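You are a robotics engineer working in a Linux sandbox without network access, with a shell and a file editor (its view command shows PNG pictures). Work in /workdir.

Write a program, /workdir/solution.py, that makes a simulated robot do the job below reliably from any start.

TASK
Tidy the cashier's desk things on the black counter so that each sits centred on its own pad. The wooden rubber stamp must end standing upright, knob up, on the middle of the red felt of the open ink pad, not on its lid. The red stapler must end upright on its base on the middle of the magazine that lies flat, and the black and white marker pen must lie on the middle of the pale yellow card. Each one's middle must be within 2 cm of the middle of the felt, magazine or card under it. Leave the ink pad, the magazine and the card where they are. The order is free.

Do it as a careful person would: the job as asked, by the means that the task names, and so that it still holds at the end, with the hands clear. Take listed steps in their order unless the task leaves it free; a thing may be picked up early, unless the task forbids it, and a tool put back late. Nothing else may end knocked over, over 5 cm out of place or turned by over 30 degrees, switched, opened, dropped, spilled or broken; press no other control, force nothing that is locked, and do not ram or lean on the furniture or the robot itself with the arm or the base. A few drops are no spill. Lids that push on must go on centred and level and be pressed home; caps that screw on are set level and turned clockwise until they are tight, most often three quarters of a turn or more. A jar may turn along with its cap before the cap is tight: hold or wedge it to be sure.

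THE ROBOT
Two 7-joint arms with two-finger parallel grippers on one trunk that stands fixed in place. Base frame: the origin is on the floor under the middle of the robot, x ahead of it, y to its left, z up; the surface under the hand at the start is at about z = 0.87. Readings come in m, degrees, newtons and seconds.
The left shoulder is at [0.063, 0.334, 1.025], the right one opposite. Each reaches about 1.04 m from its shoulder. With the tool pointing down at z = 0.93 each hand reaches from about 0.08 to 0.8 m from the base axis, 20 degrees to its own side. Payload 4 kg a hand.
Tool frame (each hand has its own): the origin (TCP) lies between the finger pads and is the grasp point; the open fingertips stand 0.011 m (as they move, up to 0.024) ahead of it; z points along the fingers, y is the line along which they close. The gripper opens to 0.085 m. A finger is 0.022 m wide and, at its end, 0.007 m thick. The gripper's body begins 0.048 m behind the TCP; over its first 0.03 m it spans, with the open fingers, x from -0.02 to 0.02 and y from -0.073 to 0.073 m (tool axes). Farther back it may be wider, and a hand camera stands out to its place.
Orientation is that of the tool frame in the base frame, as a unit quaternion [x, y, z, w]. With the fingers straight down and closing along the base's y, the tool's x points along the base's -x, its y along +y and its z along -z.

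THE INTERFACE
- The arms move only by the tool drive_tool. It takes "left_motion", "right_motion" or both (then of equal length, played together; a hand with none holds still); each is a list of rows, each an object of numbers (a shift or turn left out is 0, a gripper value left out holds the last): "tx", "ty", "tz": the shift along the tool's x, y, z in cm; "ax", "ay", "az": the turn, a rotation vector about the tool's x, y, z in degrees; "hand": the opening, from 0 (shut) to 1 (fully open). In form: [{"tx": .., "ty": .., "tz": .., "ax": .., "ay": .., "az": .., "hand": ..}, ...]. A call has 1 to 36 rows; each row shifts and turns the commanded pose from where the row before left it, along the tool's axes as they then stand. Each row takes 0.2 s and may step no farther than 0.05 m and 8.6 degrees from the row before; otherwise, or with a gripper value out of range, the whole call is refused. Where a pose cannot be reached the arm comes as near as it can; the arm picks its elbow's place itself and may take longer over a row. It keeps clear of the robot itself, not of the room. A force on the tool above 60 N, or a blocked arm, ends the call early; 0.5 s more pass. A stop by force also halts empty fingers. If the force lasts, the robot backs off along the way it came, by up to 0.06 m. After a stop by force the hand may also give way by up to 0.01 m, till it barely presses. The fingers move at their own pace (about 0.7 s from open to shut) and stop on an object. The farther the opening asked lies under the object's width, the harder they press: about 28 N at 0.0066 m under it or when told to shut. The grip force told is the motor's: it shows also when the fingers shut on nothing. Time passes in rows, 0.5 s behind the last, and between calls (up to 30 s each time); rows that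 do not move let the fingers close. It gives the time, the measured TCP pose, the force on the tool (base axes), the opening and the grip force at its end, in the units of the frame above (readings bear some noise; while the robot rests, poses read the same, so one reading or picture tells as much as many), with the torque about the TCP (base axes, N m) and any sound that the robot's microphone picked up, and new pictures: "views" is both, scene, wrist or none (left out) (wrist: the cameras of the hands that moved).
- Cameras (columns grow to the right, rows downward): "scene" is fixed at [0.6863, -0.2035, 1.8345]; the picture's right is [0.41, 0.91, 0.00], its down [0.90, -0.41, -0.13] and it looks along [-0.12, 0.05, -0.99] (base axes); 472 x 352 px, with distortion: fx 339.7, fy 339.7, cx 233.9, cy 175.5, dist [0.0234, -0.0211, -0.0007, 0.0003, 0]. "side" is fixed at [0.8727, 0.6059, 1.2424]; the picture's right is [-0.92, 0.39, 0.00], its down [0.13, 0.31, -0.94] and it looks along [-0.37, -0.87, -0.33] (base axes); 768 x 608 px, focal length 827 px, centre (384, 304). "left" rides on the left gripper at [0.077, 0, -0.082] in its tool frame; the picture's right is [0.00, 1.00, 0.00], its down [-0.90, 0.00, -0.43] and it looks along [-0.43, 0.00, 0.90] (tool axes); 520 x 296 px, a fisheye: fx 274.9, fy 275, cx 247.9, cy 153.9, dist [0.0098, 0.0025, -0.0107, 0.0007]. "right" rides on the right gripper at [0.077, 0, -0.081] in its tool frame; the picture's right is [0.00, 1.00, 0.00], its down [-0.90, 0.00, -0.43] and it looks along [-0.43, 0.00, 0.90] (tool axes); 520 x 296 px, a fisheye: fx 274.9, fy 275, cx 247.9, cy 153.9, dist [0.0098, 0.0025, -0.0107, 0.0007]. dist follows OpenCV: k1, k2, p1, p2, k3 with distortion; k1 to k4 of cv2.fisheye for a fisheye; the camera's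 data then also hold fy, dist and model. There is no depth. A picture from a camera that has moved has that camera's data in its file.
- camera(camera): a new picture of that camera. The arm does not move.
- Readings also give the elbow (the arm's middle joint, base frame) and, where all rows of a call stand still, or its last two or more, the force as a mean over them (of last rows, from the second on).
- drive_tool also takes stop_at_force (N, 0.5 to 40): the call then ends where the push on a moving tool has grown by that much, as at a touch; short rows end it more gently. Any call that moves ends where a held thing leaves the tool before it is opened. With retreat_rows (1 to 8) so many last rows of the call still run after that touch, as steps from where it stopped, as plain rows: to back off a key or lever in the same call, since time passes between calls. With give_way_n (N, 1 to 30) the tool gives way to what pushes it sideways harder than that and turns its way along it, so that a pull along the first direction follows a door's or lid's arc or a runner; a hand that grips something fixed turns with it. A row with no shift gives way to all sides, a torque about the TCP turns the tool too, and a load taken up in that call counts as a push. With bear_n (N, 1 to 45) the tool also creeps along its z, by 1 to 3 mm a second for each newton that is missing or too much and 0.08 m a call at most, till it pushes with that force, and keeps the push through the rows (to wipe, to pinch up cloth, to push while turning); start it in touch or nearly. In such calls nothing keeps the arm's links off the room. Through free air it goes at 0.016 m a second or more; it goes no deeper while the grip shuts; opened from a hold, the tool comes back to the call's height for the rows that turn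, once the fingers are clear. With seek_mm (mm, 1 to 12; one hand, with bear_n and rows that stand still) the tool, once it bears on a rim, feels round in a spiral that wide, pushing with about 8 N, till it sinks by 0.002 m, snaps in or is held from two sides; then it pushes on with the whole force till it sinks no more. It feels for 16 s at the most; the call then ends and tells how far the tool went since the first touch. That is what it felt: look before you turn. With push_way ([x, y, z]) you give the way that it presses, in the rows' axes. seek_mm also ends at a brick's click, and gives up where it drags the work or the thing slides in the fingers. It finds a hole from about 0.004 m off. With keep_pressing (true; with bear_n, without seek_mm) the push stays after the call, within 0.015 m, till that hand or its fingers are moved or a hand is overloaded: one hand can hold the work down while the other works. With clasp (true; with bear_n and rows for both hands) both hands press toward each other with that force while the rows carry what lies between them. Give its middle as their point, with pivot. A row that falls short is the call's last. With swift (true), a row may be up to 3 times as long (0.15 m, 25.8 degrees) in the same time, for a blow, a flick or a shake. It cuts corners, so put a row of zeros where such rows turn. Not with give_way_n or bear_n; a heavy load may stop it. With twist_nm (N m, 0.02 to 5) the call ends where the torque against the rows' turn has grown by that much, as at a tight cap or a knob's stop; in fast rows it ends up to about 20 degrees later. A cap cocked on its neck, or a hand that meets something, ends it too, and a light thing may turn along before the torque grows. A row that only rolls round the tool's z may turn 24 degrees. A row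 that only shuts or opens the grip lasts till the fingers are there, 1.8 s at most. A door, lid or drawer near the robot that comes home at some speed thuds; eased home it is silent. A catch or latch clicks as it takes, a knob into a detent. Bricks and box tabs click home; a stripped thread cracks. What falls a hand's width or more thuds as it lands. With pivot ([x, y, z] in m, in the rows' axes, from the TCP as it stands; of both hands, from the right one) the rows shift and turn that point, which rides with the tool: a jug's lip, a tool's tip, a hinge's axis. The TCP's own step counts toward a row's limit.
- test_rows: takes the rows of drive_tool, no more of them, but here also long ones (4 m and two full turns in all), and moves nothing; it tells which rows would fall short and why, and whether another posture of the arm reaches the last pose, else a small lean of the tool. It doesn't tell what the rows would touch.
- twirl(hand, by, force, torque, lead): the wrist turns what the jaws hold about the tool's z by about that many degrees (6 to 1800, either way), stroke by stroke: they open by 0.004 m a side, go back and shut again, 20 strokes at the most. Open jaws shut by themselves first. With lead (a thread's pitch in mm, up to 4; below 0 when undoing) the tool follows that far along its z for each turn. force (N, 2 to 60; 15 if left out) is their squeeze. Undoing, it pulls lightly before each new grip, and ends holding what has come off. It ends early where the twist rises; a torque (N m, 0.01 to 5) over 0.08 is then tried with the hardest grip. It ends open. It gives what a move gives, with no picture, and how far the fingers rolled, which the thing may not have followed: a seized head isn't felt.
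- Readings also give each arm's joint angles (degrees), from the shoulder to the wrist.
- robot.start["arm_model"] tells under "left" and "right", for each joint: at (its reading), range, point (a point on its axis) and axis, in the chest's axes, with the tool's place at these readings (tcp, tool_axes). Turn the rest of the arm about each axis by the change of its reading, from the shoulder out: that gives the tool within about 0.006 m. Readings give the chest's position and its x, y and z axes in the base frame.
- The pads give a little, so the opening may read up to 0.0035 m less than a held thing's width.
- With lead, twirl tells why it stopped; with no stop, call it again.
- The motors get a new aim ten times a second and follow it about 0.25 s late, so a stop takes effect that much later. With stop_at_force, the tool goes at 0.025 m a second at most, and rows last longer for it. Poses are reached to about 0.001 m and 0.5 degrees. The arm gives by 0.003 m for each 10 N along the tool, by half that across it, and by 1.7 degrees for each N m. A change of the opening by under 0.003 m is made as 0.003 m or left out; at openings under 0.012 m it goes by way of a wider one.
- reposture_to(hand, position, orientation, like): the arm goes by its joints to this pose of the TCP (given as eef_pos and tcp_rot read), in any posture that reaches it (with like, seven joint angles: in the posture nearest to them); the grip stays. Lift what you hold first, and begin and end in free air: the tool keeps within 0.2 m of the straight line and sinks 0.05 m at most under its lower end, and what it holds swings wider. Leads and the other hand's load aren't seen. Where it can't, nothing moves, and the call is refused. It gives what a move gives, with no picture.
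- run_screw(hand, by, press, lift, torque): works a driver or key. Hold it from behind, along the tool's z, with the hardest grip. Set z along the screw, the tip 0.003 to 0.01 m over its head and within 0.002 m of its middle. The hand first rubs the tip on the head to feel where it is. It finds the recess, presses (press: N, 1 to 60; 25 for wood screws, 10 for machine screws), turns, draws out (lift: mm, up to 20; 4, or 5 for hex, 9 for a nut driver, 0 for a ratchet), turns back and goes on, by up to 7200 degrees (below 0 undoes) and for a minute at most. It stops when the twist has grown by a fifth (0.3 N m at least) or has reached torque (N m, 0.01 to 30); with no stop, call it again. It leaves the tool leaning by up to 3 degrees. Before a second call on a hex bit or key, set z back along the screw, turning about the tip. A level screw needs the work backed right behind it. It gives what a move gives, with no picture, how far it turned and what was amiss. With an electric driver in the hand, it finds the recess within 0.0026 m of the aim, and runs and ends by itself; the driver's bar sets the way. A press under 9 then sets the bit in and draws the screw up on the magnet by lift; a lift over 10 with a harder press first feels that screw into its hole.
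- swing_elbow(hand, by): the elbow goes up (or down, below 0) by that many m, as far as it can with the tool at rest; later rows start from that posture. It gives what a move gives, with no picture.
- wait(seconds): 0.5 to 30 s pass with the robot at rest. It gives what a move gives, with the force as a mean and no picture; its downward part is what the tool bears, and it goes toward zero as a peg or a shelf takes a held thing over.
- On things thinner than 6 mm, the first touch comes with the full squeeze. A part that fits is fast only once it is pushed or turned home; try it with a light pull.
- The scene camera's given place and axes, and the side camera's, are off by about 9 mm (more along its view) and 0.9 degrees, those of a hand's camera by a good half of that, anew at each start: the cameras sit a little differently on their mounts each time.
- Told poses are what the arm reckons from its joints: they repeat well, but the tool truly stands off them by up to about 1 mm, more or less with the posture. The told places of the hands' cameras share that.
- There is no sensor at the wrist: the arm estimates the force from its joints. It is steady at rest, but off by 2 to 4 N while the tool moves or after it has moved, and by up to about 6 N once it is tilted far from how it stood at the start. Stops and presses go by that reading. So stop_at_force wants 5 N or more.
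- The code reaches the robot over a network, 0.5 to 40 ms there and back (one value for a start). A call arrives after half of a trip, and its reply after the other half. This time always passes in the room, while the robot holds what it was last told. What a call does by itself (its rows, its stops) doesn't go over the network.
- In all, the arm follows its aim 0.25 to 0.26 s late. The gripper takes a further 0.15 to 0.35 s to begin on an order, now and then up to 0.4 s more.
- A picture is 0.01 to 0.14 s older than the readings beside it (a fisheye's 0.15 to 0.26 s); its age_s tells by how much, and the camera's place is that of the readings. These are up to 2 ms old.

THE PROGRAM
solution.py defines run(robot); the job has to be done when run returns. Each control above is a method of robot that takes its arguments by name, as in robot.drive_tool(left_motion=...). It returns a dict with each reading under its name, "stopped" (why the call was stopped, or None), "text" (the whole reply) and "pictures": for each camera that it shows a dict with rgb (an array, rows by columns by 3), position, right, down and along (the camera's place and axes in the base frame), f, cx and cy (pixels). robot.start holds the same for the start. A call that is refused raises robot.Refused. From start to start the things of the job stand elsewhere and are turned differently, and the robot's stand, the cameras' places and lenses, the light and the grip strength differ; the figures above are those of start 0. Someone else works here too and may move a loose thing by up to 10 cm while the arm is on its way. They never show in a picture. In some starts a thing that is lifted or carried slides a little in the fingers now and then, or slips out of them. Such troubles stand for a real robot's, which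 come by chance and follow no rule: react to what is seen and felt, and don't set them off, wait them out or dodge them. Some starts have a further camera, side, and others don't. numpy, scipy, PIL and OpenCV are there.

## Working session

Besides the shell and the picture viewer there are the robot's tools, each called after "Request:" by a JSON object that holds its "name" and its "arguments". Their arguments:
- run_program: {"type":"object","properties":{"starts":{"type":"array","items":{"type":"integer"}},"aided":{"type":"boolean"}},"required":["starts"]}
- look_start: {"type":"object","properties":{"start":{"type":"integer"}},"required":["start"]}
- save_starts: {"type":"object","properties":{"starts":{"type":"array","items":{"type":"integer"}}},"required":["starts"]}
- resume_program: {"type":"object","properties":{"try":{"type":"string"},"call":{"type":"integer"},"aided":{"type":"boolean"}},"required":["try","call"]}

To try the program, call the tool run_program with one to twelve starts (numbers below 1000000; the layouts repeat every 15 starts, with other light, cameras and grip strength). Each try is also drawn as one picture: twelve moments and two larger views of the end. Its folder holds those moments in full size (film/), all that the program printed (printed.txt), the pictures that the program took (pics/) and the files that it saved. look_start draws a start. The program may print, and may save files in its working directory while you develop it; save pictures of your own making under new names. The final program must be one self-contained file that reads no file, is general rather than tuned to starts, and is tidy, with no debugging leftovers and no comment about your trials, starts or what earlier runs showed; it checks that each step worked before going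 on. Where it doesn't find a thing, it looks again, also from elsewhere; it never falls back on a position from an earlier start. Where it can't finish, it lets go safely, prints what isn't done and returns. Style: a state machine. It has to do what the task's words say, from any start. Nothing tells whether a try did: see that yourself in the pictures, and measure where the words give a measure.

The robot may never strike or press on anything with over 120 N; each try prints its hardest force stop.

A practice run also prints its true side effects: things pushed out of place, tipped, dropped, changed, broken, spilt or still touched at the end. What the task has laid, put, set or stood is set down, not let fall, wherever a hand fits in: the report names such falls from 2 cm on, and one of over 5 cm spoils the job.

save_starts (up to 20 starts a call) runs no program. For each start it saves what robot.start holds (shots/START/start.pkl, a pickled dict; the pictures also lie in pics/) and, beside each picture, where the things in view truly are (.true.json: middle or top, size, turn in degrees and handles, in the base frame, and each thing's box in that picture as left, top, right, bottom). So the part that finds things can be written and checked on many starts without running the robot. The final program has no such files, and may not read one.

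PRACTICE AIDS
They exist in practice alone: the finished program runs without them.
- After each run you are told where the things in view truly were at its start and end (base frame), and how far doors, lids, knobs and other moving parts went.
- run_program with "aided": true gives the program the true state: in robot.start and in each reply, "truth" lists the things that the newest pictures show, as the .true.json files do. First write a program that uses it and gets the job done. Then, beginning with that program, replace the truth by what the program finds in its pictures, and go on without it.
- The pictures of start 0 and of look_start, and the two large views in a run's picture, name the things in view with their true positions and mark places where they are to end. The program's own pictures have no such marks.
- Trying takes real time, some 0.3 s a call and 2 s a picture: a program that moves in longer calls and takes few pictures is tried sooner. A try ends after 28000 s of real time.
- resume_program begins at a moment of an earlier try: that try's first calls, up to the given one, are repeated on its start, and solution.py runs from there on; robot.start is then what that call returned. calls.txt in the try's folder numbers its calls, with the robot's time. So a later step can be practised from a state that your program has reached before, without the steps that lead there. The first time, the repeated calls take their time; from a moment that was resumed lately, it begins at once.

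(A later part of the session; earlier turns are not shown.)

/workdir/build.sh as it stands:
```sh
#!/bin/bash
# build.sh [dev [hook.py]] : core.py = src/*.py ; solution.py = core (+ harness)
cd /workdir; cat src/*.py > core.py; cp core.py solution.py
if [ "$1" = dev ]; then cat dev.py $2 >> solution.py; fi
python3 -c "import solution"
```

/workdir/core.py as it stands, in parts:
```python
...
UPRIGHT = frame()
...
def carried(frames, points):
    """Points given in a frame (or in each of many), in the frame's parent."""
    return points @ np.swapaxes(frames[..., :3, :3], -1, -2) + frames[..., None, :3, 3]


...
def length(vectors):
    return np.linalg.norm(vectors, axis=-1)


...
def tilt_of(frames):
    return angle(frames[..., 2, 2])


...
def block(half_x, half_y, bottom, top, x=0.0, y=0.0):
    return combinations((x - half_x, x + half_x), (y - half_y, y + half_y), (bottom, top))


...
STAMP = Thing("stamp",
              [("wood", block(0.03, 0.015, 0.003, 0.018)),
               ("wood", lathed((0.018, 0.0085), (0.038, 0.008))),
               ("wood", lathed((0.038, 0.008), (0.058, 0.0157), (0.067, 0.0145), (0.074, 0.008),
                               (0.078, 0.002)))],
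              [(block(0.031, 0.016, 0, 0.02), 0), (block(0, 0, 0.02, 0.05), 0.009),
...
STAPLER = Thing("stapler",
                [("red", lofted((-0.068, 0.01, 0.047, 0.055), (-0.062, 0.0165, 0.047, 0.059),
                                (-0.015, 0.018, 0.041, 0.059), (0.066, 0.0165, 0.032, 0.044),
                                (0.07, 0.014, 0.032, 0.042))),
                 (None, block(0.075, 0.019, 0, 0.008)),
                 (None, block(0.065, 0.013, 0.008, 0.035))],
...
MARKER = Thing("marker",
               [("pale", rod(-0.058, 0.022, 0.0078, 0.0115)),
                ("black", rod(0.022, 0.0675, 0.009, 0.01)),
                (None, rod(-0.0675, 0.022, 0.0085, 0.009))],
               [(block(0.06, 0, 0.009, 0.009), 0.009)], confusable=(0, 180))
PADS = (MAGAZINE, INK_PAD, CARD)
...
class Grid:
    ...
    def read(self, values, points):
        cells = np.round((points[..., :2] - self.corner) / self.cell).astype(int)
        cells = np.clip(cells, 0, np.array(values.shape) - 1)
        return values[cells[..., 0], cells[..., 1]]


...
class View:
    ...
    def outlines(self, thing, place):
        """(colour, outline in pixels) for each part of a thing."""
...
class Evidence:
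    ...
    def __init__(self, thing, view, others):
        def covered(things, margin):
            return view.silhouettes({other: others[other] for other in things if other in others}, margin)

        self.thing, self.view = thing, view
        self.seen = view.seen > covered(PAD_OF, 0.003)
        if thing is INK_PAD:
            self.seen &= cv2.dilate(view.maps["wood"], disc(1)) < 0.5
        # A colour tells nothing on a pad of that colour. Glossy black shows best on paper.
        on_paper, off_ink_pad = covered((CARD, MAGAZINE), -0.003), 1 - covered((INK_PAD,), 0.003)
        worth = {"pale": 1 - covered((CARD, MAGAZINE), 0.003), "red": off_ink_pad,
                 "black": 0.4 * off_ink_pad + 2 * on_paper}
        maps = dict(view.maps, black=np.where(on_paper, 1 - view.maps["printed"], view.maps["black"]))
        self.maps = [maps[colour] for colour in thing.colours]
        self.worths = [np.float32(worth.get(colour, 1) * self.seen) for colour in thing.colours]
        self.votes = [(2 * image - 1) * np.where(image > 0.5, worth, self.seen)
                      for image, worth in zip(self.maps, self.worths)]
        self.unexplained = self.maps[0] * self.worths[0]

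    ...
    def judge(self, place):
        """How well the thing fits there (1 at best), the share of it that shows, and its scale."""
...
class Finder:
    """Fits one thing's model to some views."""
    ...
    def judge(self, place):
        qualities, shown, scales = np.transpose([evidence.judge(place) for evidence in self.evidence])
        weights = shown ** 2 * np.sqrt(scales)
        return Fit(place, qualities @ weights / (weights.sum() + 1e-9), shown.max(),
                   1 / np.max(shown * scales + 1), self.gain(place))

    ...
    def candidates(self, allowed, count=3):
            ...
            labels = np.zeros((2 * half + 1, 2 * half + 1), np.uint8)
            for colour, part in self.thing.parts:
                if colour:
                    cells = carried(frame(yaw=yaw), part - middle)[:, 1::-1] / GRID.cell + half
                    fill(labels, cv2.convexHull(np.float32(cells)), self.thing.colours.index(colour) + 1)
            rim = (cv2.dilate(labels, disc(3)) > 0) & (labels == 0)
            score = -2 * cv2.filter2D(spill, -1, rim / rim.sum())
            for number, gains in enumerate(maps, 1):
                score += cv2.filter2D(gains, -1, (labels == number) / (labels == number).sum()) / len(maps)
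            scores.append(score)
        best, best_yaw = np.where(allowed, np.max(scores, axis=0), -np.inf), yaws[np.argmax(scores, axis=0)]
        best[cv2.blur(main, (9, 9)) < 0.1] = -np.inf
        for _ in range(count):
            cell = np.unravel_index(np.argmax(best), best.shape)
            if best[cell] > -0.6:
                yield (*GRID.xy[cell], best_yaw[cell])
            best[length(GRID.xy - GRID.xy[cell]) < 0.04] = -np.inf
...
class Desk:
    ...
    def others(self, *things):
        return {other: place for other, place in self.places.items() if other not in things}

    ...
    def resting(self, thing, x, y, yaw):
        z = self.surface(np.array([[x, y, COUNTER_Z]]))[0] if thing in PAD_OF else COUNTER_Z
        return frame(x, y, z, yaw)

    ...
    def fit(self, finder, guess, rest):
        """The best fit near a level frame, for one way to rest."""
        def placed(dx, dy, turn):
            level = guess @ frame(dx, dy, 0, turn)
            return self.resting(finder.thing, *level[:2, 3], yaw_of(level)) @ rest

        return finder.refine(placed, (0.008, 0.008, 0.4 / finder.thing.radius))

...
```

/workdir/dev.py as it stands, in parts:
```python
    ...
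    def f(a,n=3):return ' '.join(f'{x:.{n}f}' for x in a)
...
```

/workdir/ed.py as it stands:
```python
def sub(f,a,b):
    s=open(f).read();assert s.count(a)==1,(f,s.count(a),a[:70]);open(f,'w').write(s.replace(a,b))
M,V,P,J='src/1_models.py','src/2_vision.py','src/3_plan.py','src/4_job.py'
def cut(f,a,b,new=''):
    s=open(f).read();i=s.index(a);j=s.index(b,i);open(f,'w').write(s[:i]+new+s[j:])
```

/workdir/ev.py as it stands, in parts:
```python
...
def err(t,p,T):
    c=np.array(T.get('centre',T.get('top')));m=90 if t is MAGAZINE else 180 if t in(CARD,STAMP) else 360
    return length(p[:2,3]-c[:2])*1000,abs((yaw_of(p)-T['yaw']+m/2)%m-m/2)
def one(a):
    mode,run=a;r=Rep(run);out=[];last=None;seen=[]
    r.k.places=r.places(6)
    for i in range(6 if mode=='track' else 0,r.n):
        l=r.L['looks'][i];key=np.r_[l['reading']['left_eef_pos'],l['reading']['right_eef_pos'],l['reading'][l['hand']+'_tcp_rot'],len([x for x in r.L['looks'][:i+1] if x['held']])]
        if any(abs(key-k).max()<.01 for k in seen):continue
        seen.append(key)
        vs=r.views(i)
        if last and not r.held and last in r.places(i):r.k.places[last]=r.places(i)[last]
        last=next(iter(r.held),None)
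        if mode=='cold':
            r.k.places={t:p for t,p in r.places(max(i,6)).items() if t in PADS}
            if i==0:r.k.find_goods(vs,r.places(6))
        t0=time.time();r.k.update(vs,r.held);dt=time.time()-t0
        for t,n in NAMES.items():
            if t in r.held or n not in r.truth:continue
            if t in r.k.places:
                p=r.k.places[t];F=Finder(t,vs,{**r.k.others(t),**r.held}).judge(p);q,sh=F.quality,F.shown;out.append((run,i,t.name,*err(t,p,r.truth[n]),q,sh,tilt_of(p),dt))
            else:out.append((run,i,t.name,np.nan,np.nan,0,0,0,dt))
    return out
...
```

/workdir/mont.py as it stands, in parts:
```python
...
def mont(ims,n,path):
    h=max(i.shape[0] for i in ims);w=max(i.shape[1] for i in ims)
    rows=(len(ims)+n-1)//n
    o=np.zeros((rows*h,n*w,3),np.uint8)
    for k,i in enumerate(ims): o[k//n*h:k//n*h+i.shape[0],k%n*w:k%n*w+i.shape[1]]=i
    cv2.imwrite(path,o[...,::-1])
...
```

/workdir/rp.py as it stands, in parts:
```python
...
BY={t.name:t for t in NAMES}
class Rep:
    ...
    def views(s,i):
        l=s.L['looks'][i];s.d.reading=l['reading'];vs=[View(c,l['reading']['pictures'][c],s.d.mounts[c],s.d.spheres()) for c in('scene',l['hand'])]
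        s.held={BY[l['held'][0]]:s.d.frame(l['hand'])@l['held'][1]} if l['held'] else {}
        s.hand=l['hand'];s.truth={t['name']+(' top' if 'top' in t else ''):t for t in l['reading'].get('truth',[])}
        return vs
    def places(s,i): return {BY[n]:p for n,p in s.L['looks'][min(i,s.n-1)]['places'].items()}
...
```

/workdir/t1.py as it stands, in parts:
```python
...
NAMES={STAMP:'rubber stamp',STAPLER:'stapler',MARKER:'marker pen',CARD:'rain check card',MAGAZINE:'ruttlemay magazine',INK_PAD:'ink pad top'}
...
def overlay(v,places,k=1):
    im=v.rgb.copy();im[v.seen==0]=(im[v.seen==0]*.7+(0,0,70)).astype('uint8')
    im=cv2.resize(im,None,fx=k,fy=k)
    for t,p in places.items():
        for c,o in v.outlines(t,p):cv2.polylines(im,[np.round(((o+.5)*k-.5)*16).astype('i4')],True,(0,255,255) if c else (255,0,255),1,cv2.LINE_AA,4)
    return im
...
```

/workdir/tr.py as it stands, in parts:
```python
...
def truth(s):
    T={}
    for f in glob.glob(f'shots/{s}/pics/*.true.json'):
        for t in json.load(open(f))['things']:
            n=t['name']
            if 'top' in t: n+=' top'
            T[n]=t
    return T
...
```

```bash
cd /workdir && for s in 104 108 110; do echo "#### $s"; awk '/!!/{print NR}' runs/012_start$s/trace.txt | head -3 | while read n; do echo "-- $n"; done; done; sed -n '20,75p' runs/012_start108/trace.txt | cut -c1-190
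```

```text
#### 104
-- 64
#### 108
-- 41
#### 110
-- 58
-- 78
-- 82
== SEARCH t=63.9
   r 16 -> 0.5808 -0.2494 1.2008 0 -25 0 gap 0.0852 F -0.9 0.7 -0.6 J 9 12 -4 69 6 74 -12  
   look6 stamp e1,1,1 q99 s81 | stapl e0,0,-0 q100 s100 | marke e-0,-0,-1 q89 s76 | card e1,1,1 q94 s78 | magaz e0,0,0 q99 s100 | ink p e1,0,-0 q100 s100
== CHOOSE t=73.0
   plan stamp right pick 0.744 -0.144 0.942 -14.084 -20.000 -0.000 gap 0.056 set 0.712 -0.368 0.956 -15.085 -20.000 -0.000 cost 0.73 stop False cpu 0.2
== APPROACH t=73.0
   r 8 -> 0.7184 -0.1383 1.0172 -14 -20 -0 gap 0.0852 F 0.8 -0.8 -1.5 J 22 42 1 53 12 69 -38 | [0.748, -0.146, 0.909] y90.0 t0 foot 0.87 
   look7 stamp e1,1,1 q98 s63 | stapl e0,0,-0 q100 s100 | marke e-0,-0,-1 q100 s70 | card e1,1,1 q99 s2 | magaz e0,0,0 q98 s65 | ink p e1,0,-0 q100 s100
   plan stamp right pick 0.744 -0.144 0.942 -14.084 -20.000 -0.000 gap 0.056 set 0.712 -0.368 0.956 -15.085 -20.000 -0.000 cost 0.23 stop False cpu 0.6
== GRIP t=77.0
   r 4 -> 0.7183 -0.1387 1.0176 -14 -20 0 gap 0.0564 F 0.6 -0.5 -1.1 J 22 42 1 53 12 69 -38 | [0.748, -0.146, 0.909] y90.0 t0 foot 0.87 
   r 8 -> 0.7281 -0.1410 0.9886 -14 -20 0 gap 0.0564 F 0.3 -1.0 1.4 J 21 44 1 54 12 65 -38 | [0.748, -0.146, 0.909] y90.0 t0 foot 0.87 
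   look8 stamp e1,1,1 q98 s64 | stapl e0,0,-0 q100 s100 | marke e-0,-0,-1 q100 s64 | card e1,1,1 q0 s0 | magaz e0,0,0 q99 s65 | ink p e1,0,-0 q99 s100
   r 12 -> 0.7449 -0.1451 0.9417 -14 -20 -0 gap 0.0564 F -0.4 -0.2 1.2 J 20 48 2 55 12 60 -38 | [0.748, -0.146, 0.909] y90.0 t0 foot 0.87 
   look9 stamp e-2,-0,0 q99 s73 | stapl e0,0,-0 q100 s100 | marke e-0,-0,-1 q100 s57 | card e1,1,1 q0 s0 | magaz e0,0,0 q100 s73 | ink p e1,0,-0 q99 s100
   r 4 -> 0.7450 -0.1448 0.9426 -14 -20 -0 gap 0.0312 F -0.6 -0.3 1.3 J 20 48 2 55 12 60 -38 | [0.748, -0.146, 0.909] y90.0 t0 foot 0.87 
== LIFT t=89.2
   r 5 -> 0.7446 -0.1446 0.9770 -14 -20 -0 gap 0.0312 F 0.3 1.1 -1.3 J 20 47 1 51 11 66 -37 | [0.748, -0.145, 0.944] y90.0 t0 foot 0.904 
   look10 stapl e0,0,-0 q100 s100 | marke e-0,-0,-1 q88 s60 | card e1,1,1 q0 s0 | magaz e0,0,0 q99 s64 | ink p e1,0,-0 q99 s100
== CARRY t=92.0
   r 13 -> 0.7271 -0.2670 0.9847 -15 -20 -0 gap 0.0000 F 0.9 0.6 -0.8 J 9 40 0 64 10 59 -28 | [0.643, -0.258, 0.886] y127.0 t89 foot 0.869 stopped in row 8 (right hand): the held thing left 
   !! Setback('stopped in row 8 (right hand): the held thing left the tool; the commanded pose is now the measured one')
== RECOVER t=94.3
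   r 4 -> 0.7271 -0.2670 0.9848 -15 -20 -0 gap 0.0139 F 0.7 0.4 -0.4 J 9 40 0 64 10 59 -28 | [0.643, -0.258, 0.886] y127.0 t89 foot 0.869 
   r 3 -> 0.7183 -0.2639 1.0102 -15 -20 -0 gap 0.0139 F -1.0 0.0 -1.8 J 10 38 0 63 9 62 -28 | [0.643, -0.258, 0.886] y127.0 t89 foot 0.869 
   look11 stamp LOST | stapl e0,0,-0 q100 s100 | marke e-0,-0,-1 q0 s0 | card e1,1,1 q100 s50 | magaz e0,0,0 q100 s100 | ink p e1,0,-0 q100 s100
== CHOOSE t=98.2
== SEARCH t=98.2
   r 8 -> 0.5796 -0.2503 1.2002 0 -25 0 gap 0.0139 F -0.5 -0.1 -1.1 J 8 12 -5 70 6 73 -13 | [0.643, -0.258, 0.886] y127.0 t89 foot 0.869 
   r 4 -> 0.5798 -0.2504 1.2001 -0 -25 0 gap 0.0852 F -0.8 -0.1 -0.1 J 8 12 -5 70 6 73 -13 | [0.643, -0.258, 0.886] y127.0 t89 foot 0.869 
   look12 stamp e-6,-2,-85 q80 s67 | stapl e0,0,-0 q100 s100 | marke e-0,-0,-1 q83 s76 | card e1,1,1 q91 s76 | magaz e0,0,0 q99 s100 | ink p e1,0,-0 q100 s100
== CHOOSE t=104.7
   plan stamp right pick 0.635 -0.259 0.943 -18.439 -10.000 -0.000 gap 0.056 set 0.715 -0.371 0.957 29.915 -10.000 -0.000 cost 0.68 stop False cpu 0.2
== APPROACH t=104.7
   r 7 -> 0.6218 -0.2558 1.0209 -19 -10 -0 gap 0.0852 F -1.1 1.9 -0.3 J 10 30 -1 71 6 70 -30 | [0.643, -0.258, 0.886] y127.0 t89 foot 0.869 
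   look13 stamp e31,23,0 q74 s100 TIPPED | stapl e0,0,-0 q98 s100 | marke e-0,-0,-1 q87 s19 | card e1,1,1 q85 s41 | magaz e0,0,0 q100 s100 | ink p e1,0,-0 q99 s100
   plan stamp right pick 0.619 -0.276 0.896 37.041 -40.000 -0.000 gap 0.056 set 0.708 -0.375 0.952 -150.085 50.000 -0.000 cost 4.94 stop False cpu 1.4
== APPROACH t=109.1
   r 17 -> 0.5774 -0.3069 0.9570 37 -40 -0 gap 0.0852 F -0.4 -1.1 0.5 J -50 29 -48 113 -22 20 67 | [0.643, -0.258, 0.886] y127.0 t89 foot 0.869 
   look14 stamp e31,23,0 q72 s100 TIPPED | stapl e0,0,-0 q100 s61 | marke e-0,-0,-1 q98 s74 | card e1,1,1 q93 s100 | magaz e0,0,0 q99 s100 | ink p e1,0,-0 q99 s100
   plan stamp right pick 0.619 -0.276 0.896 37.041 -40.000 -0.000 gap 0.056 set 0.708 -0.365 0.952 149.915 50.000 -0.000 cost 4.56 stop False cpu 2.0
== GRIP t=115.5
   r 4 -> 0.5774 -0.3071 0.9574 37 -40 -0 gap 0.0564 F -0.4 -1.0 0.4 J -50 29 -48 113 -22 20 67 | [0.643, -0.258, 0.886] y127.0 t89 foot 0.869 
   r 8 -> 0.5935 -0.2954 0.9333 37 -40 0 gap 0.0564 F -1.9 -0.3 -2.5 J -45 33 -46 113 -21 15 66 | [0.643, -0.258, 0.886] y127.0 t89 foot 0.869 
   look15 stamp e31,23,0 q73 s95 TIPPED | stapl e0,0,-0 q100 s57 | marke e-0,-0,-1 q99 s74 | card e1,1,1 q98 s100 | magaz e0,0,0 q99 s100 | ink p e1,0,-0 q99 s100
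   r 12 -> 0.6192 -0.2762 0.8965 37 -40 0 gap 0.0564 F -2.0 -1.4 -1.2 J -38 39 -42 111 -20 9 66 | [0.643, -0.258, 0.886] y127.0 t89 foot 0.869 
   look16 stamp e31,22,-1 q69 s97 TIPPED | stapl e0,0,-0 q100 s57 | marke e-0,-0,-1 q100 s74 | card e1,1,1 q100 s100 | magaz e0,0,0 q99 s100 | ink p e-1,-0,-0 q99 s100
   r 4 -> 0.6190 -0.2759 0.8965 37 -40 0 gap 0.0304 F -2.4 -1.0 -1.0 J -38 39 -42 111 -20 9 66 | [0.643, -0.258, 0.886] y127.0 t89 foot 0.869 
== LIFT t=132.2
   r 5 -> 0.6188 -0.2765 0.9306 37 -40 0 gap 0.0304 F -0.5 -1.4 -2.0 J -38 34 -42 109 -20 14 63 | [0.643, -0.259, 0.919] y127.0 t89 foot 0.903 
   look17 stapl e0,0,-0 q100 s56 | marke e-0,-0,-1 q100 s74 | card e1,1,1 q99 s100 | magaz e0,0,0 q99 s100 | ink p e-1,-0,-0 q99 s100
== CARRY t=134.8
   r 37 -> 0.7072 -0.3638 0.9870 150 50 0 gap 0.0304 F -1.7 0.6 -1.4 J 3 31 -12 100 81 36 75 | [0.717, -0.367, 0.957] y-120.0 t6 foot 0.915 
   look18 stapl e0,0,-0 q100 s100 | marke e-0,-0,-1 q0 s0 | card e1,1,1 q100 s96 | magaz e0,0,0 q100 s100 | ink p e-1,-0,-0 q100 s75
== CARRY t=144.8
   r 2 -> 0.7071 -0.3652 0.9870 150 50 -0 gap 0.0304 F 0.6 -2.2 -1.9 J 2 31 -12 100 82 36 74 | [0.717, -0.369, 0.958] y-120.0 t6 foot 0.915 
```

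```bash
cd /workdir && grep -B12 -A12 '!!' runs/012_start104/trace.txt | cut -c1-170; echo; grep -B5 -A6 '!!' runs/012_start110/trace.txt | cut -c1-170
```

```text
== GRIP t=106.8
   r 4 -> 0.4472 -0.2500 0.9906 -91 -32 1 gap 0.0623 F -0.6 -0.3 1.0 J 48 26 24 94 19 77 -123 | [0.448, -0.304, 0.886] y90.0 t0 foot 0.87 
   r 8 -> 0.4473 -0.2668 0.9667 -90 -32 0 gap 0.0623 F 0.4 1.0 0.1 J 47 27 24 98 19 72 -122 | [0.448, -0.304, 0.886] y90.0 t0 foot 0.87 
   look13 stamp e-1,-1,-2 q94 s71 | stapl e-1,1,-0 q97 s100 | marke e-1,3,-0 q99 s75 | card e-0,0,-0 q100 s75 | magaz e1,0,-0 q99 s100 | ink p e0,-0,-0 q100 s57
   r 12 -> 0.4475 -0.2927 0.9239 -91 -32 -0 gap 0.0623 F -0.2 -0.1 -2.1 J 44 30 24 103 20 63 -123 | [0.448, -0.304, 0.886] y90.0 t0 foot 0.87 
   look14 stamp e-1,-1,-2 q94 s71 | stapl e-1,1,-0 q99 s89 | marke e-1,3,-0 q99 s75 | card e-0,0,-0 q100 s79 | magaz e1,0,-0 q99 s100 | ink p e0,-0,-0 q100 s57
   r 4 -> 0.4472 -0.2926 0.9243 -91 -32 0 gap 0.0357 F 0.7 0.6 -1.2 J 44 30 24 103 20 63 -123 | [0.447, -0.304, 0.886] y90.0 t0 foot 0.87 
== LIFT t=118.8
   r 5 -> 0.4469 -0.2931 0.9595 -91 -32 0 gap 0.0357 F 0.5 1.6 -2.9 J 45 26 25 101 20 69 -121 | [0.447, -0.306, 0.921] y90.0 t3 foot 0.901 
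   look15 stamp e-1,-1,-2 q94 s71 | marke e-1,3,-0 q99 s75 | card e-0,0,-0 q100 s92 | magaz e1,0,-0 q99 s100 | ink p e0,-0,-0 q99 s57
== CARRY t=121.5
   r 31 -> 0.4860 -0.2332 0.9610 -61 -32 -0 gap 0.0000 F 2.4 1.3 -1.2 J 48 24 19 103 29 59 -108 | [0.465, -0.291, 0.886] y97.0 t0 foot 0.87 stopped in row 6 (right hand):
   !! Setback('stopped in row 6 (right hand): the held thing left the tool; the commanded pose is now the measured one')
== RECOVER t=123.1
   r 4 -> 0.4862 -0.2332 0.9609 -61 -32 -0 gap 0.0139 F 1.5 0.8 -2.5 J 48 24 19 103 29 59 -108 | [0.465, -0.291, 0.886] y97.0 t0 foot 0.87 
   r 5 -> 0.4709 -0.2061 1.0103 -61 -32 -0 gap 0.0139 F 1.2 0.6 -0.4 J 52 21 18 98 28 69 -108 | [0.465, -0.291, 0.886] y97.0 t0 foot 0.87 
   look16 stamp e-1,-1,-2 q91 s71 | stapl e-0,-6,179 q96 s94 | marke e-2,-0,0 q100 s76 | card e-0,0,-0 q100 s88 | magaz e1,0,-0 q99 s100 | ink p e0,-0,-0 q100 s57
== CHOOSE t=127.5
   plan stapler right pick 0.464 -0.293 0.924 -84.242 -32.000 -0.000 gap 0.062 set 0.727 0.129 0.931 14.850 -32.000 -0.000 cost 2.27 stop False cpu 0.2
== APPROACH t=127.5
   r 7 -> 0.4597 -0.2508 0.9919 -84 -32 0 gap 0.0139 F -0.2 0.4 -0.5 J 48 26 23 94 21 75 -118 | [0.465, -0.291, 0.886] y97.0 t0 foot 0.87 
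   look17 stamp e-1,-1,-2 q88 s71 | stapl e-1,-0,-0 q99 s72 | marke e-2,-0,0 q100 s76 | card e-0,0,-0 q100 s80 | magaz e1,0,-0 q100 s100 | ink p e0,-0,-0 q100 s57
   plan stapler right pick 0.463 -0.281 0.924 -83.343 -32.000 -0.000 gap 0.062 set 0.721 0.128 0.931 14.850 -32.000 -0.000 cost 1.81 stop False cpu 0.5
== GRIP t=131.0
   r 4 -> 0.4598 -0.2507 0.9923 -84 -32 0 gap 0.0623 F -0.2 0.4 -0.4 J 48 26 23 94 21 75 -118 | [0.465, -0.291, 0.886] y97.0 t0 foot 0.87 

== GRIP t=113.0
   l 4 -> 0.5118 -0.2188 0.9973 -90 -24 0 gap 0.0623 F 1.1 1.2 1.2 J 27 54 -48 48 24 69 32 | [0.512, -0.261, 0.886] y90.0 t0 foot 0.87 
   l 8 -> 0.5114 -0.2310 0.9703 -90 -24 0 gap 0.0623 F 0.5 2.2 0.3 J 28 56 -46 49 25 66 31 | [0.512, -0.261, 0.886] y90.0 t0 foot 0.87 
   look13 stamp e-1,-1,0 q89 s75 | stapl e-1,1,-0 q100 s100 | marke e-1,1,-1 q85 s76 | card e1,0,-0 q100 s61 | magaz e1,-0,0 q100 s100 | ink p e0,0,0 q100 s54
   l 12 -> 0.5120 -0.2462 0.9397 -90 -24 0 gap 0.0623 F -0.1 2.0 2.6 J 30 58 -45 50 25 62 31 | [0.579, -0.206, 0.886] y76.0 t0 foot 0.87 stopped in row 11 (left hand): th
   !! Setback("stopped in row 11 (left hand): the force on the tool changed by as much as was asked; the commanded pose now lies on the row's line, as far along as the to
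== RECOVER t=121.5
   l 7 -> 0.5121 -0.2141 1.0086 -90 -24 -0 gap 0.0623 F 0.1 2.5 -1.3 J 27 52 -47 48 23 69 33 | [0.579, -0.206, 0.886] y76.0 t0 foot 0.87 
   look14 stamp e-1,-1,0 q88 s75 | stapl e-0,1,1 q99 s100 | marke e2,2,-1 q85 s75 | card e1,0,-0 q100 s59 | magaz e1,-0,0 q100 s100 | ink p e0,0,0 q100 s54
== CHOOSE t=124.5
   plan stapler right pick 0.573 -0.230 0.925 76.826 -24.000 -0.000 gap 0.062 set 0.757 0.023 0.932 15.149 -24.000 -0.000 cost 2.04 stop False cpu 0.2
== APPROACH t=124.5
--
   r 12 -> 0.5736 -0.2301 0.9250 77 -24 0 gap 0.0623 F -0.8 -1.7 1.7 J -15 34 -19 91 -16 52 86 | [0.579, -0.206, 0.886] y76.0 t0 foot 0.87 
   look17 stamp e-1,-1,0 q91 s75 | stapl e-0,1,1 q98 s91 | marke e5,4,-1 q82 s75 | card e1,0,-0 q100 s100 | magaz e1,-0,0 q99 s100 | ink p e0,0,0 q99 s54
   r 4 -> 0.5738 -0.2304 0.9255 77 -24 0 gap 0.0357 F 0.6 -1.3 1.8 J -15 34 -19 91 -16 52 86 | [0.58, -0.207, 0.886] y76.0 t0 foot 0.87 
== LIFT t=149.3
   r 5 -> 0.5732 -0.2300 0.9593 77 -24 -0 gap 0.0220 F 0.2 -1.2 1.6 J -15 31 -19 88 -16 57 84 | [0.582, -0.214, 0.886] y75.0 t0 foot 0.87 stopped in row 5 (right hand): t
   !! Setback('stopped in row 5 (right hand): the held thing left the tool; the commanded pose is now the measured one')
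== RECOVER t=150.9
== LIFT t=150.9
   r 2 -> 0.5729 -0.2302 0.9604 77 -24 -0 gap 0.0000 F 0.2 -1.3 1.4 J -15 31 -19 88 -16 57 84 | [0.582, -0.214, 0.886] y75.0 t0 foot 0.87 
   !! Setback('the stapler has slipped out of the fingers')
== RECOVER t=152.9
   r 4 -> 0.5729 -0.2302 0.9603 77 -24 -0 gap 0.0139 F 0.3 -1.3 1.3 J -15 31 -19 88 -16 57 84 | [0.582, -0.214, 0.886] y75.0 t0 foot 0.87 
   r 5 -> 0.5680 -0.2518 1.0099 77 -24 -0 gap 0.0139 F -0.7 -0.6 2.1 J -18 28 -19 84 -16 66 84 | [0.582, -0.214, 0.886] y75.0 t0 foot 0.87 
   look19 stamp e-1,-1,0 q88 s75 | stapl e-0,1,0 q99 s84 | marke e2,3,-0 q93 s77 | card e1,0,-0 q100 s99 | magaz e1,-0,0 q99 s100 | ink p e0,0,0 q100 s54
== CHOOSE t=157.5
   plan stapler right pick 0.575 -0.238 0.925 75.195 -24.000 -0.000 gap 0.062 set 0.757 0.023 0.932 15.149 -24.000 -0.000 cost 1.63 stop False cpu 0.2
```

```bash
cd /workdir && python3 rp.py 012_start108 11h 12h 13h 14h 16h 12s
```

```text
(no output)
```

View /workdir/tmp/a.png

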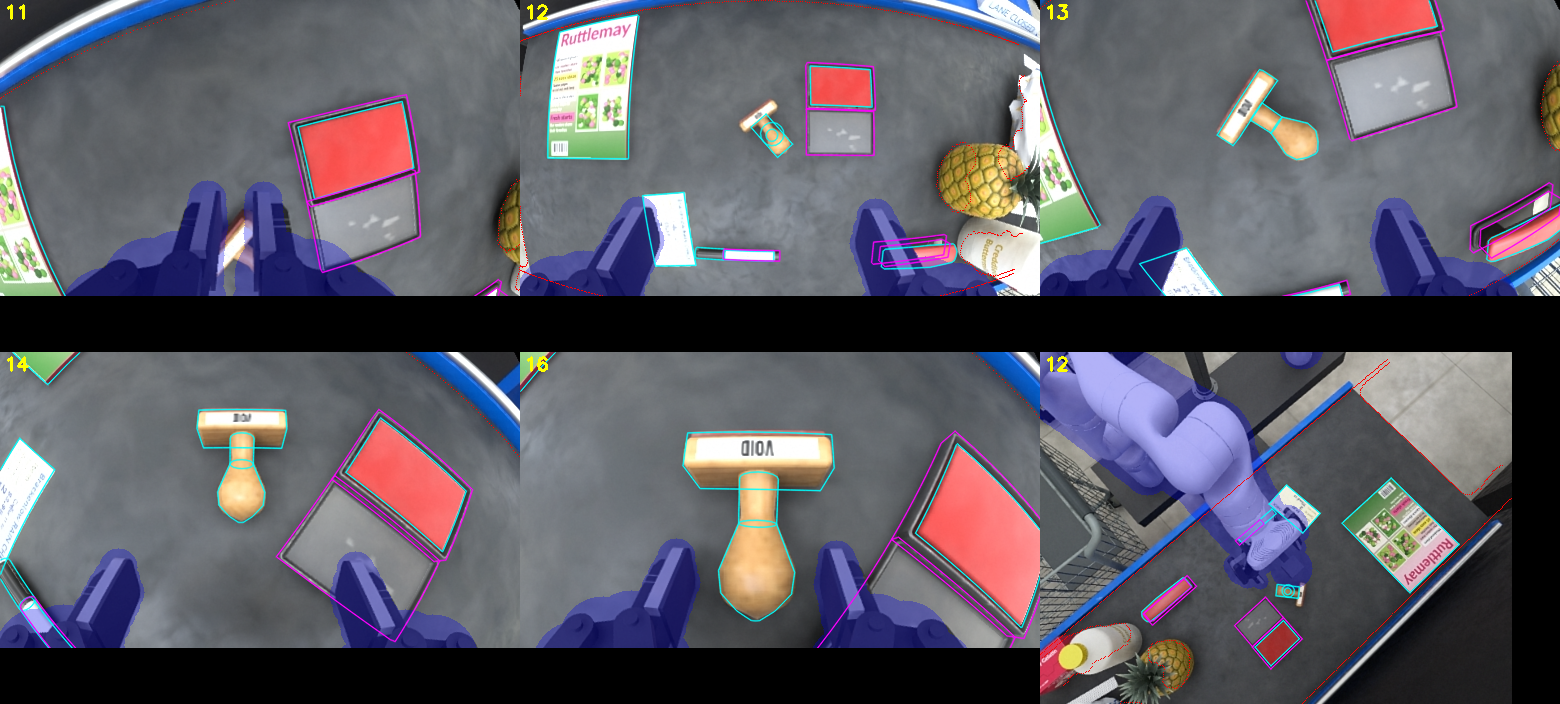

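```bash
cd /workdir && cp -r src tmp/src_012 && python3 - <<'E'
from ed import *
sub(M,'''              [("wood", block(0.03, 0.015, 0.003, 0.018)),
''','''              [("wood", block(0.03, 0.015, 0.003, 0.018)),
               *(("printed", block(0.027, 0, 0.004, 0.017, y=y)) for y in (-0.015, 0.015)),
''')
sub(V,'''                 "black": 0.4 * off_ink_pad + 2 * on_paper}''','''                 "printed": 1 - covered(PADS, 0.003), "black": 0.4 * off_ink_pad + 2 * on_paper}''')
sub(V,'''(labels == number) / (labels == number).sum()) / len(maps)''','''(labels == number) / np.count_nonzero(labels))''')
E
./build.sh dev
python3 - <<'E'
s=open('/workdir/ev.py').read()
s=s.replace("""    return length(p[:2,3]-c[:2])*1000,abs""","""    mid=carried(p,np.array([[0,0,{STAMP:.039,STAPLER:.016}.get(t,0)]]))[0]
    return length(mid[:2]-c[:2])*1000,abs""").replace("q,sh,tilt_of(p),dt)","q,sh,0 if t is MARKER else abs(tilt_of(p)-r.truth[n].get('tilt',0)),dt)")
open('/workdir/ev.py','w').write(s)
E
time python3 ev.py track '012*' '011*'
```

```text
stamp    n 274 lost 1 wrong 0 e [1.8 3.3 5.8] yaw [ 2.  8. 11.] q [0.81 0.86 0.92 0.96]
stapler  n 266 lost 0 wrong 2 e [1.1 2.7 6.1] yaw [  0.   1. 179.] q [0.82 0.94 0.96 0.98]
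marker   n 271 lost 0 wrong 3 e [1.6 4.2 9.6] yaw [0. 1. 5.] q [0.66 0.71 0.83 0.98]
card     n 299 lost 0 wrong 0 e [0.9 2.4 2.4] yaw [0. 1. 1.] q [0.85 0.92 0.97 1.  ]
magazine n 299 lost 0 wrong 0 e [1.3 2.9 2.9] yaw [0. 1. 1.] q [0.93 0.96 0.98 0.99]
ink pad  n 299 lost 1 wrong 0 e [0.9 3.2 3.2] yaw [0. 1. 1.] q [0.83 0.91 0.97 1.  ]
cpu [0.184 1.818]
011_start10 6 magazine [ 0.84  0.35  1.    1.   90.  ]
011_start10 7 magazine [ 0.84  0.35  1.    1.   90.  ]
011_start10 8 magazine [ 0.84  0.35  1.    1.   90.  ]
011_start10 9 magazine [ 0.84  0.35  1.    1.   90.  ]
011_start10 10 magazine [ 0.84  0.35  1.    1.   90.  ]
011_start10 11 magazine [ 0.84  0.35  1.    0.91 90.  ]
011_start10 12 magazine [ 0.84  0.35  1.    1.   90.  ]
011_start10 12 ink pad [nan nan  0.  0.  0.]
011_start10 13 magazine [ 0.84  0.35  1.    1.   90.  ]
011_start10 14 magazine [ 0.84  0.35  1.    1.   90.  ]
011_start10 15 magazine [ 0.84  0.35  1.    1.   90.  ]
011_start10 16 magazine [ 0.84  0.35  1.    1.   90.  ]
011_start10 17 magazine [ 0.84  0.35  1.    1.   90.  ]
011_start10 18 stapler [41.77  7.95  0.73  0.52 90.  ]
011_start10 18 magazine [ 0.84  0.35  1.    0.84 90.  ]
011_start10 19 magazine [ 0.84  0.35  0.99  0.47 90.  ]
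011_start10 20 magazine [ 0.84  0.35  1.    1.   90.  ]
011_start10 21 magazine [ 0.84  0.35  1.    1.   90.  ]
011_start10 22 magazine [ 0.84  0.35  1.    0.99 90.  ]
011_start10 23 magazine [ 0.84  0.35  1.    0.98 90.  ]
011_start10 24 stapler [  5.11 178.8    0.97   0.55   0.  ]
011_start10 24 magazine [ 0.53  0.35  0.96  0.75 90.  ]
011_start10 25 magazine [ 0.53  0.35  0.99  0.65 90.  ]
011_start10 26 magazine [ 0.53  0.35  0.99  0.64 90.  ]
011_start10 27 magazine [ 0.53  0.35  0.98  0.65 90.  ]
011_start10 28 magazine [ 0.53  0.35  0.99  0.59 90.  ]
011_start10 29 magazine [ 0.53  0.35  0.99  0.63 90.  ]
011_start10 31 magazine [ 0.53  0.35  0.99  0.63 90.  ]
011_start10 32 magazine [ 0.53  0.35  0.98  0.65 90.  ]
011_start10 33 magazine [ 0.63  0.35  0.99  0.59 90.  ]
real	0m57.453s
user	1m50.490s
sys	0m0.575s
```

```bash
cd /workdir && sed -i 's/0 if t is MARKER else abs/0 if t not in (STAMP,STAPLER) else abs/' ev.py && time python3 ev.py track '012*' '011*' '010*'
```

```text
stamp    n 389 lost 1 wrong 0 e [1.6 3.1 5.8] yaw [ 2.  8. 11.] q [0.81 0.86 0.91 0.96]
stapler  n 381 lost 0 wrong 2 e [1.1 3.  6.1] yaw [  0.   1. 179.] q [0.82 0.94 0.95 0.98]
marker   n 385 lost 1 wrong 4 e [1.7 4.6 9.6] yaw [0. 2. 6.] q [0.66 0.72 0.81 0.98]
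card     n 426 lost 0 wrong 0 e [0.9 2.3 5.2] yaw [0. 1. 1.] q [0.85 0.93 0.98 1.  ]
magazine n 426 lost 0 wrong 0 e [1.2 2.6 2.9] yaw [0. 1. 1.] q [0.92 0.96 0.98 0.99]
ink pad  n 426 lost 1 wrong 0 e [0.9 2.7 3.2] yaw [  0.   1. 180.] q [0.83 0.92 0.97 0.99]
cpu [0.182 1.903]
010_start0 7 ink pad [  1.47 179.74   1.     0.66   0.  ]
010_start0 8 ink pad [  1.47 179.74   1.     0.16   0.  ]
010_start0 9 ink pad [  1.47 179.74   1.     0.22   0.  ]
010_start10 20 marker [nan nan  0.  0.  0.]
010_start10 24 marker [ 39.93 179.71   0.72   0.55   0.  ]
010_start11 10 marker [8.14 2.26 0.86 0.74 0.  ]
010_start11 11 marker [8.14 2.26 0.91 0.74 0.  ]
010_start13 6 stapler [  3.23 171.7    0.98   0.97   0.  ]
011_start10 12 ink pad [nan nan  0.  0.  0.]
011_start10 18 stapler [41.77  7.95  0.73  0.52 90.  ]
011_start10 24 stapler [  5.11 178.8    0.97   0.55   0.  ]
011_start10 40 marker [ 39.79 179.81   0.86   0.67   0.  ]
012_start101 11 marker [9.59 1.92 0.75 0.76 0.  ]
012_start101 12 marker [9.59 1.92 0.66 0.61 0.  ]
012_start102 10 marker [8.46 2.38 0.89 0.75 0.  ]
012_start102 11 marker [8.46 2.38 0.92 0.75 0.  ]
012_start102 13 stapler [ 27.85 146.96   0.67   0.4    0.  ]
012_start104 16 stapler [  6.13 178.76   0.96   0.94   0.  ]
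012_start108 11 stamp [nan nan  0.  0.  0.]
012_start110 21 marker [689.52  46.89   0.77   0.63   0.  ]
012_start110 22 marker [689.52  46.89   0.76   0.63   0.  ]
real	1m20.831s
user	2m36.509s
sys	0m0.483s
```

```bash
cd /workdir && python3 rp.py 012_start110 20h 21h 21s 012_start101 11h 12h 12s; grep -n "look2[0-4]" runs/012_start110/trace.txt | cut -c1-200
```

```text
91:   look20 stamp e3,-3,11 q87 s75 | stapl e-0,1,0 q100 s91 | marke e2,3,-0 q77 s75 | card e1,0,-0 q100 s100 | magaz e1,-0,0 q99 s100 | ink p e0,0,0 q100 s53
96:   look21 stamp e-0,-6,-4 q85 s74 | stapl e-0,1,0 q100 s100 | marke e-151,-673,49 q78 s63 | card e1,0,-0 q100 s100 | magaz e1,-0,0 q99 s100 | ink p e0,0,0 q99 s54
98:   look22 stamp e-0,-6,-4 q84 s74 | stapl e-0,1,0 q100 s90 | marke e-151,-673,49 q78 s63 | card e1,0,-0 q100 s100 | magaz e1,-0,0 q99 s100 | ink p e0,0,0 q99 s54
102:   look23 stamp e-0,-6,-4 q84 s74 | marke e3,3,-0 q89 s75 | card e1,0,-0 q100 s98 | magaz e1,-0,0 q100 s100 | ink p e0,0,0 q99 s54
105:   look24 stamp e-0,-6,-4 q84 s74 | marke e3,3,-0 q80 s75 | card e1,0,-0 q100 s100 | magaz e1,-0,0 q99 s60 | ink p e0,0,0 q99 s54
```

View /workdir/tmp/a.png

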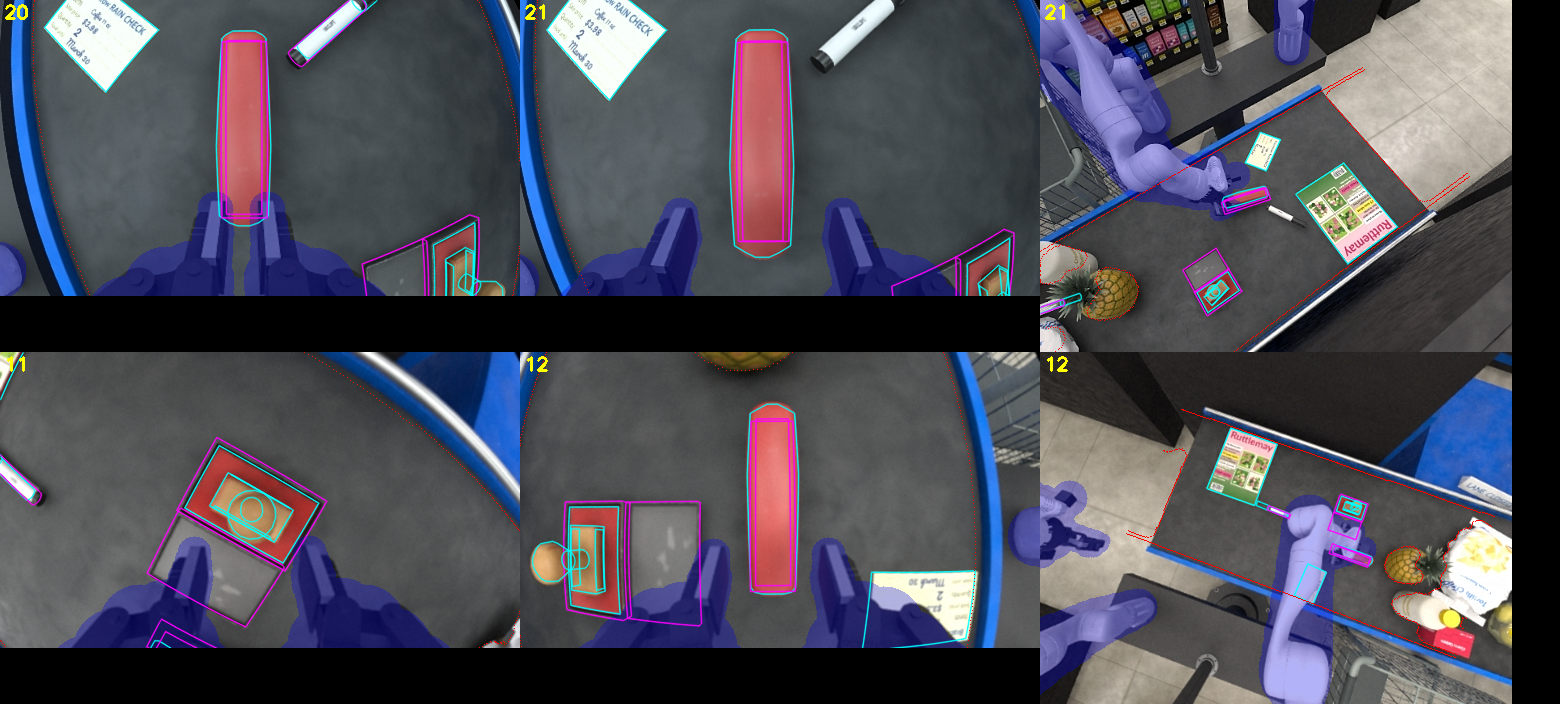

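```bash
cd /workdir && cat > dbg.py <<'E'
from rp import *
def crop(v,p,t,keys):
    o=np.vstack([o for _,o in v.outlines(t,p)]);c=o.mean(0).astype(int);h=int(max(np.ptp(o,axis=0).max()*.7,20))
    out=[]
    for im in [v.rgb,overlay(v,{t:p})]+[np.dstack([np.uint8(255*v.maps[k])]*3) for k in keys]:
        im=cv2.copyMakeBorder(im,600,600,600,600,0)
        out.append(cv2.resize(im[600+c[1]-h:600+c[1]+h,600+c[0]-h:600+c[0]+h],(190,190),interpolation=cv2.INTER_NEAREST))
    return out
if __name__=='__main__':
    t=BY[sys.argv[1]];ims=[]
    for a in sys.argv[2:]:
        if '_' in a:r=Rep(a);continue
        i=int(a);vs=r.views(i);r.k.places=r.places(i);T=r.truth[NAMES[t]];c=T.get('centre',T.get('top'));p=r.k.resting(t,*c[:2],T['yaw'])
        F=Finder(t,vs,{**r.k.others(t),**r.held});f=r.k.fit(F,p,UPRIGHT);print(i,[np.round(e.judge(p),2) for e in F.evidence],round(f.quality,2),(f.place-p)[:2,3])
        for v in vs:
            try:ims+=crop(v,p,t,(t.colours*2)[:2])
            except Exception:ims+=[np.zeros((190,190,3),'u1')]*4
    mont(ims,8,'tmp/a.png')
E
python3 dbg.py marker 012_start110 20 21 24 012_start101 11 12
```

```text
20 [array([  0.85,   0.75, 317.24]), array([  0.64,   0.66, 996.25])] 0.81 [0.004 0.003]
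21 [array([  0.89,   0.75, 317.24]), array([   0.53,    0.64, 1108.88])] 0.75 [0.004 0.003]
24 [array([  0.87,   0.75, 317.24]), array([  1.  ,   0.18, 979.2 ])] 0.82 [0.002 0.002]
11 [array([  0.78,   0.74, 257.9 ]), array([  0.27,   0.62, 726.83])] 0.78 [-0.003  0.009]
12 [array([  0.7 ,   0.55, 257.9 ]), array([  1.  ,   0.  , 715.56])] 0.73 [-0.002  0.002]
```

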